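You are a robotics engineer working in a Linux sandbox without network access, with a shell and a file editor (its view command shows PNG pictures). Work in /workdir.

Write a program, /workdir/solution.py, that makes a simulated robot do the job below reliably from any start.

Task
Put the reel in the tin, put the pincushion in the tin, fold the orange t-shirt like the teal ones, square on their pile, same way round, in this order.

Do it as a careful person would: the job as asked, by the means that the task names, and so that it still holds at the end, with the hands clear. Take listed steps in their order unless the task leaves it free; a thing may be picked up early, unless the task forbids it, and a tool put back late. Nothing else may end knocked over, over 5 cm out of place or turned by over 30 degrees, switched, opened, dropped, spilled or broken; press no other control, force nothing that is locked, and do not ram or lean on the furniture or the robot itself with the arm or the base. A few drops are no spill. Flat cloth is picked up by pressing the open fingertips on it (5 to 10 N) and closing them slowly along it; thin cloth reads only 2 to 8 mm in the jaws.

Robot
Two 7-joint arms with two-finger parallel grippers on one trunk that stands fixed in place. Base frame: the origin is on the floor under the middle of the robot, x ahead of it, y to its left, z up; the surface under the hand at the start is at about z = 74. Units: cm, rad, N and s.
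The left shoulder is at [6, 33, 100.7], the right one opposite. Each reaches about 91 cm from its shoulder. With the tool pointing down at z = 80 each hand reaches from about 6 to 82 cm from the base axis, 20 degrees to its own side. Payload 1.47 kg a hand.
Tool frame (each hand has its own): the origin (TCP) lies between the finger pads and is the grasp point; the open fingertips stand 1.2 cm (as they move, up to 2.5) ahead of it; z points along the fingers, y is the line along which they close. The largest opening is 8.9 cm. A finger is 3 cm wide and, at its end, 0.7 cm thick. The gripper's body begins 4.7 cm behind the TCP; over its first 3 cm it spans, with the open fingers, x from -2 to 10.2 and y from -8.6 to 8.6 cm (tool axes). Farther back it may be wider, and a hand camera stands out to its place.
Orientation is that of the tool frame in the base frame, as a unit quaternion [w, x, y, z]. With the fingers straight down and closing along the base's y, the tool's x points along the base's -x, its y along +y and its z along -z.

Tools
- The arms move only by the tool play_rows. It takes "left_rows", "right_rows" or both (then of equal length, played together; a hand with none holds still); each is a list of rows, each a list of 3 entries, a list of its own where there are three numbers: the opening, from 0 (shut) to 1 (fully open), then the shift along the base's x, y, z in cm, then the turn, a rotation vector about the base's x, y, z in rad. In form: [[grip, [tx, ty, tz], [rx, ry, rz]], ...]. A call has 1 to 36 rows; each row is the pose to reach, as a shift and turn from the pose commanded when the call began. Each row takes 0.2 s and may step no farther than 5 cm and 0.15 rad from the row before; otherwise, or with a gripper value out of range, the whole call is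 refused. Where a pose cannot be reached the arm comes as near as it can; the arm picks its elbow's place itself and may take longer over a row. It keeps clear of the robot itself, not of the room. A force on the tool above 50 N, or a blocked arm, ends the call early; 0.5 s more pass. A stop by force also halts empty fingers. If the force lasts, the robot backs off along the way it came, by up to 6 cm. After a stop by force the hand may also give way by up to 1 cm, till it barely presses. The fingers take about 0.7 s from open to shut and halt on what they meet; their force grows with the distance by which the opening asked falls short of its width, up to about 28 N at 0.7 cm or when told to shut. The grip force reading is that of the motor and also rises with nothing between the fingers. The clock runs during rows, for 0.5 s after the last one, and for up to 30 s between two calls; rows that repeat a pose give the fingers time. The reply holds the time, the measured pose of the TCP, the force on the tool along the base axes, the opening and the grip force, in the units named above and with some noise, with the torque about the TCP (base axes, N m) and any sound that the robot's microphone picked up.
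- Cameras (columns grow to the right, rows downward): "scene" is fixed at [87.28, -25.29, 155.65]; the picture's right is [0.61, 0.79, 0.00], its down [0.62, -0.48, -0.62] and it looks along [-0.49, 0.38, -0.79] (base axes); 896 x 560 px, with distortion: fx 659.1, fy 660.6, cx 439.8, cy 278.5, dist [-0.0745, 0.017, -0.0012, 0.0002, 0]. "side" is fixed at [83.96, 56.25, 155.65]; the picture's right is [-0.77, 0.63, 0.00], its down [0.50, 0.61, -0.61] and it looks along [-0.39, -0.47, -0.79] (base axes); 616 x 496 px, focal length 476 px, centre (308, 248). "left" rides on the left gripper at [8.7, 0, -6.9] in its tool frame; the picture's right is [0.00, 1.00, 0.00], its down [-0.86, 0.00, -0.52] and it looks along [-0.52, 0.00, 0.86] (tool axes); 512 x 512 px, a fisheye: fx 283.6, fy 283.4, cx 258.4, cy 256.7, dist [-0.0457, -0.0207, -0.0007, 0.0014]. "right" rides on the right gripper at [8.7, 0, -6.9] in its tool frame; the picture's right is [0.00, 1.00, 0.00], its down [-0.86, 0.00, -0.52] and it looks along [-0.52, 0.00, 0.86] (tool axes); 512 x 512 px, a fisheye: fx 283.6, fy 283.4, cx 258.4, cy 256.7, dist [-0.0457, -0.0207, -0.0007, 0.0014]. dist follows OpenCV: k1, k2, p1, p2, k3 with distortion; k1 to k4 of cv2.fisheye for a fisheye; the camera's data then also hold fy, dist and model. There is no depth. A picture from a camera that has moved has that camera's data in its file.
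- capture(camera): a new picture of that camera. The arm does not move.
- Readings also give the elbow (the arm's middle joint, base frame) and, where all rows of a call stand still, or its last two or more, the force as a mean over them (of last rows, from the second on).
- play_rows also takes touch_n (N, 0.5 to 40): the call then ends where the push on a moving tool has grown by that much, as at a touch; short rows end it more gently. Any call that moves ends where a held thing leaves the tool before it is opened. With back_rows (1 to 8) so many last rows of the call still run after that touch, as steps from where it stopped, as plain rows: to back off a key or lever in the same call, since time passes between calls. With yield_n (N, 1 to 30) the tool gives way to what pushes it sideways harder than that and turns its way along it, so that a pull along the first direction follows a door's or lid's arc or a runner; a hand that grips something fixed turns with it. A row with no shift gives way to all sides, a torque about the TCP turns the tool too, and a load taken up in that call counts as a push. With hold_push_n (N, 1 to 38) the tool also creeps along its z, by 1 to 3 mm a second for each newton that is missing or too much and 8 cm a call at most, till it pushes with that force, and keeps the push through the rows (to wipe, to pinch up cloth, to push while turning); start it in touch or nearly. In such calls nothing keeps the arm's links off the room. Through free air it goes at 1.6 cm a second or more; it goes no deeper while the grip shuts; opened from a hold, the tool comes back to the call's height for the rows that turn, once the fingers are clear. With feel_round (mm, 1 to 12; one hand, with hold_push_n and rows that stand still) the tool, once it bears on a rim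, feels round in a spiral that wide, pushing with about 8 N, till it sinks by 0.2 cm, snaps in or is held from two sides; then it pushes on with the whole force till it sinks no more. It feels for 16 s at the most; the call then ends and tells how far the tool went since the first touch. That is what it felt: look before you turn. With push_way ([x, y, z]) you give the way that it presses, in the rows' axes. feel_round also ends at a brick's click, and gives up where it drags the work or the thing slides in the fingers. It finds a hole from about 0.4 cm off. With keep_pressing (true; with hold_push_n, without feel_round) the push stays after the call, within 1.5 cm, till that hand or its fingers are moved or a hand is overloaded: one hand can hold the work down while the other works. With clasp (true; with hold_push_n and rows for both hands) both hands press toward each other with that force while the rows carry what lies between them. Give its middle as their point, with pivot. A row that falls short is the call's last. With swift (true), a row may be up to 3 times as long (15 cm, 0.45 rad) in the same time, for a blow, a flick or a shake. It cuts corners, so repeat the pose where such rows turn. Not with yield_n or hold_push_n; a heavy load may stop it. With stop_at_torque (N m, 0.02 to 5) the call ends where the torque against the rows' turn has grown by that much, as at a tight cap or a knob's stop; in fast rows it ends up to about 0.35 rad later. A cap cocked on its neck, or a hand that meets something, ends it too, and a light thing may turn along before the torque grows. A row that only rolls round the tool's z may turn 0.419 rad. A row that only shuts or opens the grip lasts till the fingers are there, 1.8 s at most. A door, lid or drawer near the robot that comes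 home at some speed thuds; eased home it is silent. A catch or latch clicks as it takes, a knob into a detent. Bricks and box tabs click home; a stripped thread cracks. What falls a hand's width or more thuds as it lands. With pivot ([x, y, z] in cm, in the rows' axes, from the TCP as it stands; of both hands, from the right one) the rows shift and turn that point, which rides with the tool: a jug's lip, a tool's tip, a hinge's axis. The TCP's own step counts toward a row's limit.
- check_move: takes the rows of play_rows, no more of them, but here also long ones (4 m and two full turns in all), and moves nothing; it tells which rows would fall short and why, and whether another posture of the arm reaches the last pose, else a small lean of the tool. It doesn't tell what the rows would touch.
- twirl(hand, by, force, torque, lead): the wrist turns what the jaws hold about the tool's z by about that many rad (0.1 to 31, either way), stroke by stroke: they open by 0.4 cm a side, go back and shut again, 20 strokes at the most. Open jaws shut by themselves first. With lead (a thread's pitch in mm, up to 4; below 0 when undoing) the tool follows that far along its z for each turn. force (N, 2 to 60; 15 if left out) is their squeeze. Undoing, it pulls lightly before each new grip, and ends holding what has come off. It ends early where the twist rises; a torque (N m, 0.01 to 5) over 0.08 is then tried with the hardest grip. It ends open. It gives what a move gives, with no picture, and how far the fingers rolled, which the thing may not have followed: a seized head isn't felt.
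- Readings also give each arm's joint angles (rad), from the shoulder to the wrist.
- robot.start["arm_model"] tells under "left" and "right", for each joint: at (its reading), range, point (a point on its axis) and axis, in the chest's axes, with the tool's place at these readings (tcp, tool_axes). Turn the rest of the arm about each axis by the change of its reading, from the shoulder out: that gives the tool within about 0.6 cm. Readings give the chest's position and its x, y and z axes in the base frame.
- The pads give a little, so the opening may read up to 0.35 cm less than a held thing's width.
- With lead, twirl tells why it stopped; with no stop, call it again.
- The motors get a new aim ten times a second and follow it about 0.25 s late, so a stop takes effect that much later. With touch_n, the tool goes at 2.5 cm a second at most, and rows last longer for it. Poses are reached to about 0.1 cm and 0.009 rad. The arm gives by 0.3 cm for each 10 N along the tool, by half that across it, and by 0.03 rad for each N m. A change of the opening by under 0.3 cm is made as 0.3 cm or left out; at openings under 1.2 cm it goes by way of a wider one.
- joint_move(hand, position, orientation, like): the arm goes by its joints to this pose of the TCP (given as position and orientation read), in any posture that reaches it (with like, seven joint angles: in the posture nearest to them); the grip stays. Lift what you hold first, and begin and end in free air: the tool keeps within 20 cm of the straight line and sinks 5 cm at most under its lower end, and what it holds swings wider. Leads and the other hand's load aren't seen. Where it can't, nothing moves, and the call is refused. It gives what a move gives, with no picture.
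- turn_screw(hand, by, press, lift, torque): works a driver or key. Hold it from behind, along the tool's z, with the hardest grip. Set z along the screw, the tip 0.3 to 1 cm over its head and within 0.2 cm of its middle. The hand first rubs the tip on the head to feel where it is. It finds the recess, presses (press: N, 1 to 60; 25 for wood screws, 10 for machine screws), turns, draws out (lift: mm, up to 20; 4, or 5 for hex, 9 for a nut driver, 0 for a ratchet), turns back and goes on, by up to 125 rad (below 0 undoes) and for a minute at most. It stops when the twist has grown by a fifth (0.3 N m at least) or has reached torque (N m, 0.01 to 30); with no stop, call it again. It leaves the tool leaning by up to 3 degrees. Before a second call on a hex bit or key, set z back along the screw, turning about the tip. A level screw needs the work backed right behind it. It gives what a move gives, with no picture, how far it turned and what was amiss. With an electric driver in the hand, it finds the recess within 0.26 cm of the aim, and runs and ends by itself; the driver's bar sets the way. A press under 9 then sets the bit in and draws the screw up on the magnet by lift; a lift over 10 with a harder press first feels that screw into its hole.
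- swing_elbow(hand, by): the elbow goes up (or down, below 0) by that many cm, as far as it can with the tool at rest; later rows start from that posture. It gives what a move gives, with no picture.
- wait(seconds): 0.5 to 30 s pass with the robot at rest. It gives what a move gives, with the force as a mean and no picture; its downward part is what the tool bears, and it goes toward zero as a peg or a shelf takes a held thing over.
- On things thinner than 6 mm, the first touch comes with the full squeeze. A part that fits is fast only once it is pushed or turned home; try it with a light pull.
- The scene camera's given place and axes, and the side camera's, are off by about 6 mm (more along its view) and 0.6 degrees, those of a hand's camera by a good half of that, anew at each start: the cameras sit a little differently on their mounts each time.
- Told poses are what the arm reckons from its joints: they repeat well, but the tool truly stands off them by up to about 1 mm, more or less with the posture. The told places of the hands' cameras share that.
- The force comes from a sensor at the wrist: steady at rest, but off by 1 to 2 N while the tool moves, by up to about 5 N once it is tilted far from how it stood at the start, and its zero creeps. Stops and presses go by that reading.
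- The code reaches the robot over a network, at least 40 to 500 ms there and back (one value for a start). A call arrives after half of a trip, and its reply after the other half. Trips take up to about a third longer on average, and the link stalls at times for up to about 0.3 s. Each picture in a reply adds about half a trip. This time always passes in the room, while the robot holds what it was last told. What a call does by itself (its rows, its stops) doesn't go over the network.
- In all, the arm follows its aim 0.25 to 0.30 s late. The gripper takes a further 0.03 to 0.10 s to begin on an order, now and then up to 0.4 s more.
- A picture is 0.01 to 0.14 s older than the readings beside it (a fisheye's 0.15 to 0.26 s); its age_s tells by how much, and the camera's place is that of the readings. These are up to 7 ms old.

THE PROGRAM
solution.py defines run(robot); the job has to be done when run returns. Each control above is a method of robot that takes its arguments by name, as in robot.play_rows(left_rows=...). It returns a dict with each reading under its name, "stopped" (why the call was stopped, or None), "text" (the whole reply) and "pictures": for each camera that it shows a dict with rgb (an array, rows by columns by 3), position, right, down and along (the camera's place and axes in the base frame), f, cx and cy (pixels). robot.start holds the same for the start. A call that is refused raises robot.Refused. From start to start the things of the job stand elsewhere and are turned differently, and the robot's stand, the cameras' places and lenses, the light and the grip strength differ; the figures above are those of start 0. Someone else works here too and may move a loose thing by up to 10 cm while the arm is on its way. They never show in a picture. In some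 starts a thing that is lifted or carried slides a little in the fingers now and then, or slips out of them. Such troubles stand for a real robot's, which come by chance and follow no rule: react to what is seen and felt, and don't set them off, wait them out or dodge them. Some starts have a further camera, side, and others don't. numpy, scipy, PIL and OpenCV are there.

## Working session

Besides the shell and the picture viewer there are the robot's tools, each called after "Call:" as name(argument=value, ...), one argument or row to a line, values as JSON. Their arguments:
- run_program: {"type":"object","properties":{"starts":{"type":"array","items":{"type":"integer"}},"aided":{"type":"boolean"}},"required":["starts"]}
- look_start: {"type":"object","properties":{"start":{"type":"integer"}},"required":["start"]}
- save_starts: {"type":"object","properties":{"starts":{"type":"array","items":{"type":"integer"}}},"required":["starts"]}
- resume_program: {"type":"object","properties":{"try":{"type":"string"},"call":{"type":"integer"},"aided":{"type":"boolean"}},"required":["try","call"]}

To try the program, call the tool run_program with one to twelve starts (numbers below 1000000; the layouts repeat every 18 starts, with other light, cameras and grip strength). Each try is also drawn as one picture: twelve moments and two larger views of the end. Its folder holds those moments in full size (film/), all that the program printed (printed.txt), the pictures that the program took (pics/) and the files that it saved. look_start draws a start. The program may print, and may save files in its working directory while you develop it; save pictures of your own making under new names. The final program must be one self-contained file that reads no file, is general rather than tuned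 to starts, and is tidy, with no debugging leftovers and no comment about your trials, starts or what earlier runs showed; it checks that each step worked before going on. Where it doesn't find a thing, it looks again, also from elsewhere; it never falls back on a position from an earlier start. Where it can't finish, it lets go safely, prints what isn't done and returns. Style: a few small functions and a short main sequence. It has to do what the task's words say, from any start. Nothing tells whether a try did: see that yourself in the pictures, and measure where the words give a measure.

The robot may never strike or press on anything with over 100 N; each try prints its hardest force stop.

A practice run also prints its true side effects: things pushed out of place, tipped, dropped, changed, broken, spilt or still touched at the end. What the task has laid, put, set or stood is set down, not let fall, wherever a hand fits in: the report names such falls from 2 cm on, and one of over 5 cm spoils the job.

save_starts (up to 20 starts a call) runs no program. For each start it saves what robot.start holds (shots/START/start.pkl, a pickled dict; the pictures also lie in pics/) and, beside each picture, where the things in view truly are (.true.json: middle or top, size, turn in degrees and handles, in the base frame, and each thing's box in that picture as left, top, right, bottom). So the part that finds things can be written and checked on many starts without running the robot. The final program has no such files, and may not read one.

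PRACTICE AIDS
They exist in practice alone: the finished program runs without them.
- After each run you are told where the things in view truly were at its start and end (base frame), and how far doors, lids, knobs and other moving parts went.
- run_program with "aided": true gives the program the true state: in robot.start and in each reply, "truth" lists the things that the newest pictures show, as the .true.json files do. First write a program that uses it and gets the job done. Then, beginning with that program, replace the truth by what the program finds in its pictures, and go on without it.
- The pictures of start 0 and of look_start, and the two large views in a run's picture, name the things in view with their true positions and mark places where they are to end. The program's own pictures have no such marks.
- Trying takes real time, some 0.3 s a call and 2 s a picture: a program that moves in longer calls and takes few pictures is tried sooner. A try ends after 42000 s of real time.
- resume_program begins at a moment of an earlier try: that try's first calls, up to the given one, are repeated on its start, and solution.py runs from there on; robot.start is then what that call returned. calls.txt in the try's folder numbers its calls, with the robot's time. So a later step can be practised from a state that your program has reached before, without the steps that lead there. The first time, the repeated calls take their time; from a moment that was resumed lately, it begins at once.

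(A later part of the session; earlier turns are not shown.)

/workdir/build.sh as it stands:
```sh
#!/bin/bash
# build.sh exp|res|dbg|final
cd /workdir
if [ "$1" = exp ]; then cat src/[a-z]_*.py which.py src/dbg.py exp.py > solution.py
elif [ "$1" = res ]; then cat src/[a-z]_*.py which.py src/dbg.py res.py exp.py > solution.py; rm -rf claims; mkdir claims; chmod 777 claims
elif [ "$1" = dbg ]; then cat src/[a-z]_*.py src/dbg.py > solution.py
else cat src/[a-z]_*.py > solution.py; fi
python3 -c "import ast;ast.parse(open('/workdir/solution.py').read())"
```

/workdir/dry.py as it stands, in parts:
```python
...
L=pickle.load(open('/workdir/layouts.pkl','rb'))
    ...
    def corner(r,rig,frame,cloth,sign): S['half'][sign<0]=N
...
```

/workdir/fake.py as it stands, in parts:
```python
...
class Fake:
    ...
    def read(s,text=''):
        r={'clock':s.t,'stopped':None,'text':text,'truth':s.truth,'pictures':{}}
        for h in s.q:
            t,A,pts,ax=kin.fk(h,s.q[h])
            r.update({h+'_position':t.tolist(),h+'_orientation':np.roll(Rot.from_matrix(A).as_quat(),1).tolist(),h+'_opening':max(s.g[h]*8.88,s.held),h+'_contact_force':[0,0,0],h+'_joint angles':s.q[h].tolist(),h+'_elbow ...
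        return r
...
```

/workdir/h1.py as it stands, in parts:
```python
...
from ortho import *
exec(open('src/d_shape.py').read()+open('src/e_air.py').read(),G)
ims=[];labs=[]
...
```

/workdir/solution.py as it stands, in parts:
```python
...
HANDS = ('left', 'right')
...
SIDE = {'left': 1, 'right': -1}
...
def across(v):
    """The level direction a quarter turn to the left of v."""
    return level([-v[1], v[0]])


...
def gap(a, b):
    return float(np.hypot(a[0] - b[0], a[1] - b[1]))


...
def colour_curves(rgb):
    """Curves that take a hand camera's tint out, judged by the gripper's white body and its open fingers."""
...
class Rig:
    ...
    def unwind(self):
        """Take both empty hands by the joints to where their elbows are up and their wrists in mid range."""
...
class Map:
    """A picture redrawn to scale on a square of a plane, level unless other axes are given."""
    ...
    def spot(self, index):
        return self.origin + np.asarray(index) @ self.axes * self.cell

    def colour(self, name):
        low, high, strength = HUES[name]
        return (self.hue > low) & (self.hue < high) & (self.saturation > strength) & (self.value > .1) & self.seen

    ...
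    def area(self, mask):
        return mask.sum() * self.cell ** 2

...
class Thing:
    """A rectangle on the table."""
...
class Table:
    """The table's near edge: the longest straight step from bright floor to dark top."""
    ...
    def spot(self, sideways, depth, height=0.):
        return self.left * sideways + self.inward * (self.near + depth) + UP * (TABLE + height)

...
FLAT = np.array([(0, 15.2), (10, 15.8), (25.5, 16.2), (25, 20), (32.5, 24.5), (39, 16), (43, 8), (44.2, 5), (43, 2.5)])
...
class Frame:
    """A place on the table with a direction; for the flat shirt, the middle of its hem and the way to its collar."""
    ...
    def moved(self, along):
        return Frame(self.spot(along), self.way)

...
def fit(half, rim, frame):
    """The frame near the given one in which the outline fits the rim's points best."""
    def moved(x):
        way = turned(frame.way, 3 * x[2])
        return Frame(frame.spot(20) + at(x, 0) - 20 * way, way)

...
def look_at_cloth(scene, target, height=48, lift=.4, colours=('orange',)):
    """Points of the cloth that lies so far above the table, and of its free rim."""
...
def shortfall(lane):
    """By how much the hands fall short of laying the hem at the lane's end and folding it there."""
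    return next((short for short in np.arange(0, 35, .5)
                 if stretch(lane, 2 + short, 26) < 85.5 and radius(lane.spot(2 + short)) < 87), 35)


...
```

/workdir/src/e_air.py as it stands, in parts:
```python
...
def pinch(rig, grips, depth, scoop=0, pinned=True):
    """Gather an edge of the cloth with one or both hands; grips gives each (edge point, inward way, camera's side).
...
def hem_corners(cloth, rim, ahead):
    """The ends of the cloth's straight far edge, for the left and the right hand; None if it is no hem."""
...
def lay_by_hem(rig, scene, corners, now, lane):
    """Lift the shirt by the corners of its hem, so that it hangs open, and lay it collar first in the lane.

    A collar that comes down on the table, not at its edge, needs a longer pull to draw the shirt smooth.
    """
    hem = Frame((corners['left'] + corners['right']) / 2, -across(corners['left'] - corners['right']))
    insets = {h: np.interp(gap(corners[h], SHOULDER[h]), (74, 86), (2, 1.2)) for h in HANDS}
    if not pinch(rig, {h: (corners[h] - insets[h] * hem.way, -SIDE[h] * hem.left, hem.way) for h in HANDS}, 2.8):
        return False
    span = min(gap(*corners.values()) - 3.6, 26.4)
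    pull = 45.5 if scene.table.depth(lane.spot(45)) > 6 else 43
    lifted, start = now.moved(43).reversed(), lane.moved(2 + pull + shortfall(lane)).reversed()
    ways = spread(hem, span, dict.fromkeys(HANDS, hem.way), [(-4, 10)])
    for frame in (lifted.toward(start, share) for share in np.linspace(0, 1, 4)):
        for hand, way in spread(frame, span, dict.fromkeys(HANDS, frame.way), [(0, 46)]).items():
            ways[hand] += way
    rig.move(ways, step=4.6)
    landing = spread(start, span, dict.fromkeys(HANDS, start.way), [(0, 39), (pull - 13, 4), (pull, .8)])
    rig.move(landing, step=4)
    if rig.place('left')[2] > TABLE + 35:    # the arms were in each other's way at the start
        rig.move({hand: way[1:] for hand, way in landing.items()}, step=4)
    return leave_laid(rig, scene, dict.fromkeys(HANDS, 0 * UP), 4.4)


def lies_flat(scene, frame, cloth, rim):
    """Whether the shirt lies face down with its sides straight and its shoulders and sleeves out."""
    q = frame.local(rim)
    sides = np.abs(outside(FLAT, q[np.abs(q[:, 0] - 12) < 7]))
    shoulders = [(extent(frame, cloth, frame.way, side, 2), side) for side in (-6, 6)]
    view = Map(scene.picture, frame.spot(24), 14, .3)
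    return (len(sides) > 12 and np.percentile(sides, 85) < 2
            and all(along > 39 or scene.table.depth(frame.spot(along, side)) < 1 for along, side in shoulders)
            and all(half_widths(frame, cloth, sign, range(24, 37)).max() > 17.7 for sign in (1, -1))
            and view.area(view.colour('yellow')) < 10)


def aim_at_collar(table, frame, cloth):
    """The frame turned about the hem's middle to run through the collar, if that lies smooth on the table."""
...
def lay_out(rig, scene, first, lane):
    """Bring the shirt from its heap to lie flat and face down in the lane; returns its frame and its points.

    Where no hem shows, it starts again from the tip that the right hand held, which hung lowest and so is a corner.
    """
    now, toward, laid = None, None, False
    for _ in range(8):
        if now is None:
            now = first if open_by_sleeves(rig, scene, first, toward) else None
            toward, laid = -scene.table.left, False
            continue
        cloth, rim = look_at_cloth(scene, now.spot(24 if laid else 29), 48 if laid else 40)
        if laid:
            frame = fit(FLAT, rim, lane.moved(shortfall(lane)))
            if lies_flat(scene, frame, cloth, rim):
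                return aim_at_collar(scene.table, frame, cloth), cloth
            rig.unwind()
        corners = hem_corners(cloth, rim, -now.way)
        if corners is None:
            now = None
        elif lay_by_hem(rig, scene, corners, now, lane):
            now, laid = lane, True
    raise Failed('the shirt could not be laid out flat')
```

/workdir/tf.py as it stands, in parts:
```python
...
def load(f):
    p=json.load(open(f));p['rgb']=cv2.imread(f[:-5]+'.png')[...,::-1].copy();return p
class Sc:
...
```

```bash
cd /workdir && python3 - <<'E'
p='src/e_air.py'
s=open(p).read()
def sub(a,b):
    global s
    assert s.count(a)==1,a
    s=s.replace(a,b)
sub('''    if not pinch(rig, {h: (corners[h] - insets[h] * hem.way, -SIDE[h] * hem.left, hem.way) for h in HANDS}, 2.8):
        return False
    span = min(gap(*corners.values()) - 3.6, 26.4)
''','''    grips = {h: (corners[h] - insets[h] * hem.way, -SIDE[h] * hem.left, hem.way) for h in HANDS}
    deeper = next((deeper for deeper in (0, .9) if pinch(rig, grips, 2.8 + deeper)), None)
    if deeper is None:
        return False
    span = min(gap(*corners.values()) - 3.6, 26.4) - 2 * deeper
''')
sub('''lies face down with its sides straight''','''lies with its sides straight''')
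sub('''    view = Map(scene.picture, frame.spot(24), 14, .3)
    return (len(sides) > 12''','''    return (len(sides) > 12''')
sub('''> 17.7 for sign in (1, -1))
            and view.area(view.colour('yellow')) < 10)
''','''> 17.7 for sign in (1, -1)))


def shows_print(scene, frame):
    view = Map(scene.picture, frame.spot(24), 14, .3)
    return view.area(view.colour('yellow')) >= 10
''')
sub('''    Where no hem shows, it starts again from the tip that the right hand held, which hung lowest and so is a corner.
''','''    Where no hem shows, it starts again from the tip that the right hand held, which hung lowest and so is a corner.
    That also turns over a shirt that lies face up.
''')
sub('''        if laid:
            frame = fit(FLAT, rim, lane.moved(shortfall(lane)))
            if lies_flat(scene, frame, cloth, rim):
                return aim_at_collar(scene.table, frame, cloth), cloth
            rig.unwind()
        corners = hem_corners(cloth, rim, -now.way)
''','''        corners = hem_corners(cloth, rim, -now.way)
        if laid:
            frame = fit(FLAT, rim, lane.moved(shortfall(lane)))
            if lies_flat(scene, frame, cloth, rim):
                if not shows_print(scene, frame):
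                    return aim_at_collar(scene.table, frame, cloth), cloth
                corners = None
            rig.unwind()
''')
# keep the hem search off the path of a shirt that already lies well
sub('''        corners = hem_corners(cloth, rim, -now.way)
        if laid:
            frame = fit(FLAT, rim, lane.moved(shortfall(lane)))
            if lies_flat(scene, frame, cloth, rim):
                if not shows_print(scene, frame):
                    return aim_at_collar(scene.table, frame, cloth), cloth
                corners = None
            rig.unwind()
''','''        frame = fit(FLAT, rim, lane.moved(shortfall(lane))) if laid else None
        flat = laid and lies_flat(scene, frame, cloth, rim)
        if flat and not shows_print(scene, frame):
            return aim_at_collar(scene.table, frame, cloth), cloth
        if laid:
            rig.unwind()
        corners = None if flat else hem_corners(cloth, rim, -now.way)
''')
open(p,'w').write(s)
E
cat > t52.py <<'E'
from tf import *
o=L[0];d='runs/034_start252'
for n in ('172_right','184_right','195_right','207_right','229_right'):
    p=load(f'{d}/pics/{n}.json');p['jaws']=4.4;p['rgb']=cv2.LUT(p['rgb'],colour_curves(load(f'{d}/pics/000_right.json')['rgb']))
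    sc=Sc();sc.picture=p;tb=sc.table=Table.__new__(Table);tb.inward=o['inward'];tb.left=across(tb.inward);tb.near=o['near'];sc.last={'tin':Thing(*o['tin'])}
    cloth,rim=look_at_cloth(sc,np.array([62.,0,74]));fr=fit(FLAT,rim,Frame(np.array([86.,0,74]),-tb.inward))
    print(n,'flat',lies_flat(sc,fr,cloth,rim),'print',shows_print(sc,fr))
E
python3 t52.py; for d in runs/029_start24[0-5] runs/034_start247; do echo $d $(tail -1 $d/calls.txt); done; ./build.sh dbg; (D=7 timeout 60 python3 dry.py 7 2>&1 | grep -v "!!" | tail -3 | cut -c1-160); ./build.sh final; diff old/final034.py solution.py; awk 'length>130' solution.py | wc -l
```

```text
172_right flat True print True
184_right flat True print True
195_right flat True print True
207_right flat True print True
229_right flat True print True
runs/029_start240 186 373.9 s play_rows
runs/029_start241 189 407.4 s play_rows
runs/029_start242 186 413.1 s play_rows
runs/029_start243 175 425.5 s play_rows
runs/029_start244 187 349.7 s play_rows
runs/029_start245 199 353.6 s play_rows
runs/034_start247 154 290.2 s play_rows
  lay (s-2 d29 a0) (s-29 d17 a5) space 7.0 radii [64, 83, 71]
  slide 4.9 (s-28 d17 a5) (s-17 d27 a-14)
  t 208
1226c1226,1228
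<     if not pinch(rig, {h: (corners[h] - insets[h] * hem.way, -SIDE[h] * hem.left, hem.way) for h in HANDS}, 2.8):
---
>     grips = {h: (corners[h] - insets[h] * hem.way, -SIDE[h] * hem.left, hem.way) for h in HANDS}
>     deeper = next((deeper for deeper in (0, .9) if pinch(rig, grips, 2.8 + deeper)), None)
>     if deeper is None:
1228c1230
<     span = min(gap(*corners.values()) - 3.6, 26.4)
---
>     span = min(gap(*corners.values()) - 3.6, 26.4) - 2 * deeper
1244c1246
<     """Whether the shirt lies face down with its sides straight and its shoulders and sleeves out."""
---
>     """Whether the shirt lies with its sides straight and its shoulders and sleeves out."""
1248d1249
<     view = Map(scene.picture, frame.spot(24), 14, .3)
1251,1252c1252,1257
<             and all(half_widths(frame, cloth, sign, range(24, 37)).max() > 17.7 for sign in (1, -1))
<             and view.area(view.colour('yellow')) < 10)
---
>             and all(half_widths(frame, cloth, sign, range(24, 37)).max() > 17.7 for sign in (1, -1)))
> 
> 
> def shows_print(scene, frame):
>     view = Map(scene.picture, frame.spot(24), 14, .3)
>     return view.area(view.colour('yellow')) >= 10
1271a1277
>     That also turns over a shirt that lies face up.
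1279a1286,1289
>         frame = fit(FLAT, rim, lane.moved(shortfall(lane))) if laid else None
>         flat = laid and lies_flat(scene, frame, cloth, rim)
>         if flat and not shows_print(scene, frame):
>             return aim_at_collar(scene.table, frame, cloth), cloth
1281,1283d1290
<             frame = fit(FLAT, rim, lane.moved(shortfall(lane)))
<             if lies_flat(scene, frame, cloth, rim):
<                 return aim_at_collar(scene.table, frame, cloth), cloth
1285c1292
<         corners = hem_corners(cloth, rim, -now.way)
---
>         corners = None if flat else hem_corners(cloth, rim, -now.way)
0
```

```bash
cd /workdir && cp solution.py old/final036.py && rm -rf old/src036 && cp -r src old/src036
```

```text
(no output)
```

Call:
run_program(
  starts=[265],
)

```text
start 265: the program ran to its end; ended at 276 s after 154 calls; force stops 0; side effects: none; picture: runs/037_start265/film.png
truly, at the start (base frame, cm): reel middle [55.3, 42.9, 75.5], turned 60.0 degrees; mending tin top [60.5, 57.1, 74.4], turned 89.0 degrees; pincushion middle [71.6, -5.7, 75.6], turned -59.0 degrees; orange t-shirt middle [71.5, 18.8, 76.6], its own corners (two of the hem, then the upper outer ends) [[73.1, 17.7, 74.1], [71.0, 24.1, 74.1], [69.6, 28.1, 74.5], [76.4, 10.2, 74.1]], the middle of its top edge [73.9, 30.0, 74.1], 23% lying open; folded teal t-shirt middle [61.0, -26.1, 77.1], turned -79.0 degrees; folded teal t-shirt middle [62.3, -26.1, 75.0], turned -82.0 degrees; tin middle [60.5, 57.1, 75.7], turned 89.0 degrees
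truly, at the end (base frame, cm): reel middle [57.9, 57.4, 75.9], turned 88.0 degrees; mending tin top [60.5, 57.1, 74.4], turned 89.0 degrees; pincushion middle [63.4, 57.2, 76.0], turned -35.0 degrees; orange t-shirt middle [59.7, -26.4, 79.5], its own corners (two of the hem, then the upper outer ends) [[66.2, -21.0, 79.4], [66.5, -23.9, 78.7], [62.1, -32.8, 78.2], [65.9, -30.5, 80.3]], the middle of its top edge [69.9, -25.2, 78.3], 29% lying open
```

```bash
cd /workdir && cmp solution.py old/final036.py && cmp solution.py runs/037_start265/solution.py && echo same && cat runs/037_start265/printed.txt && python3 fin.py view/a.png 037 265
```

```text
same
```

View /workdir/view/a.png

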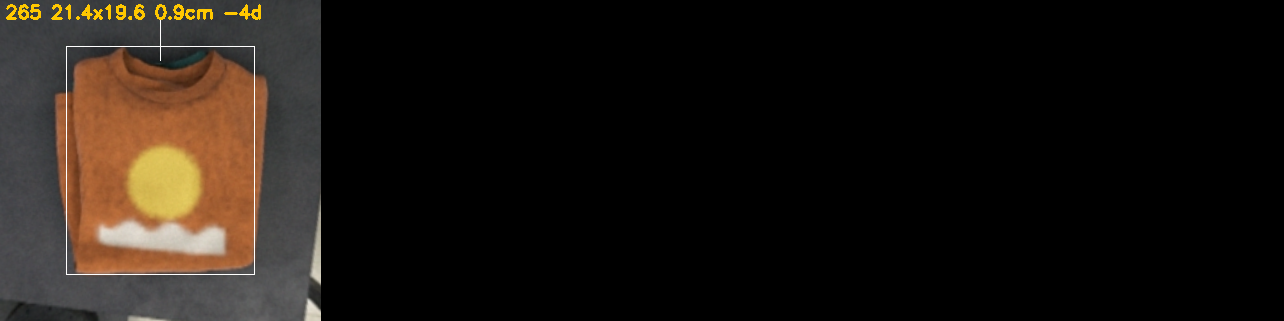

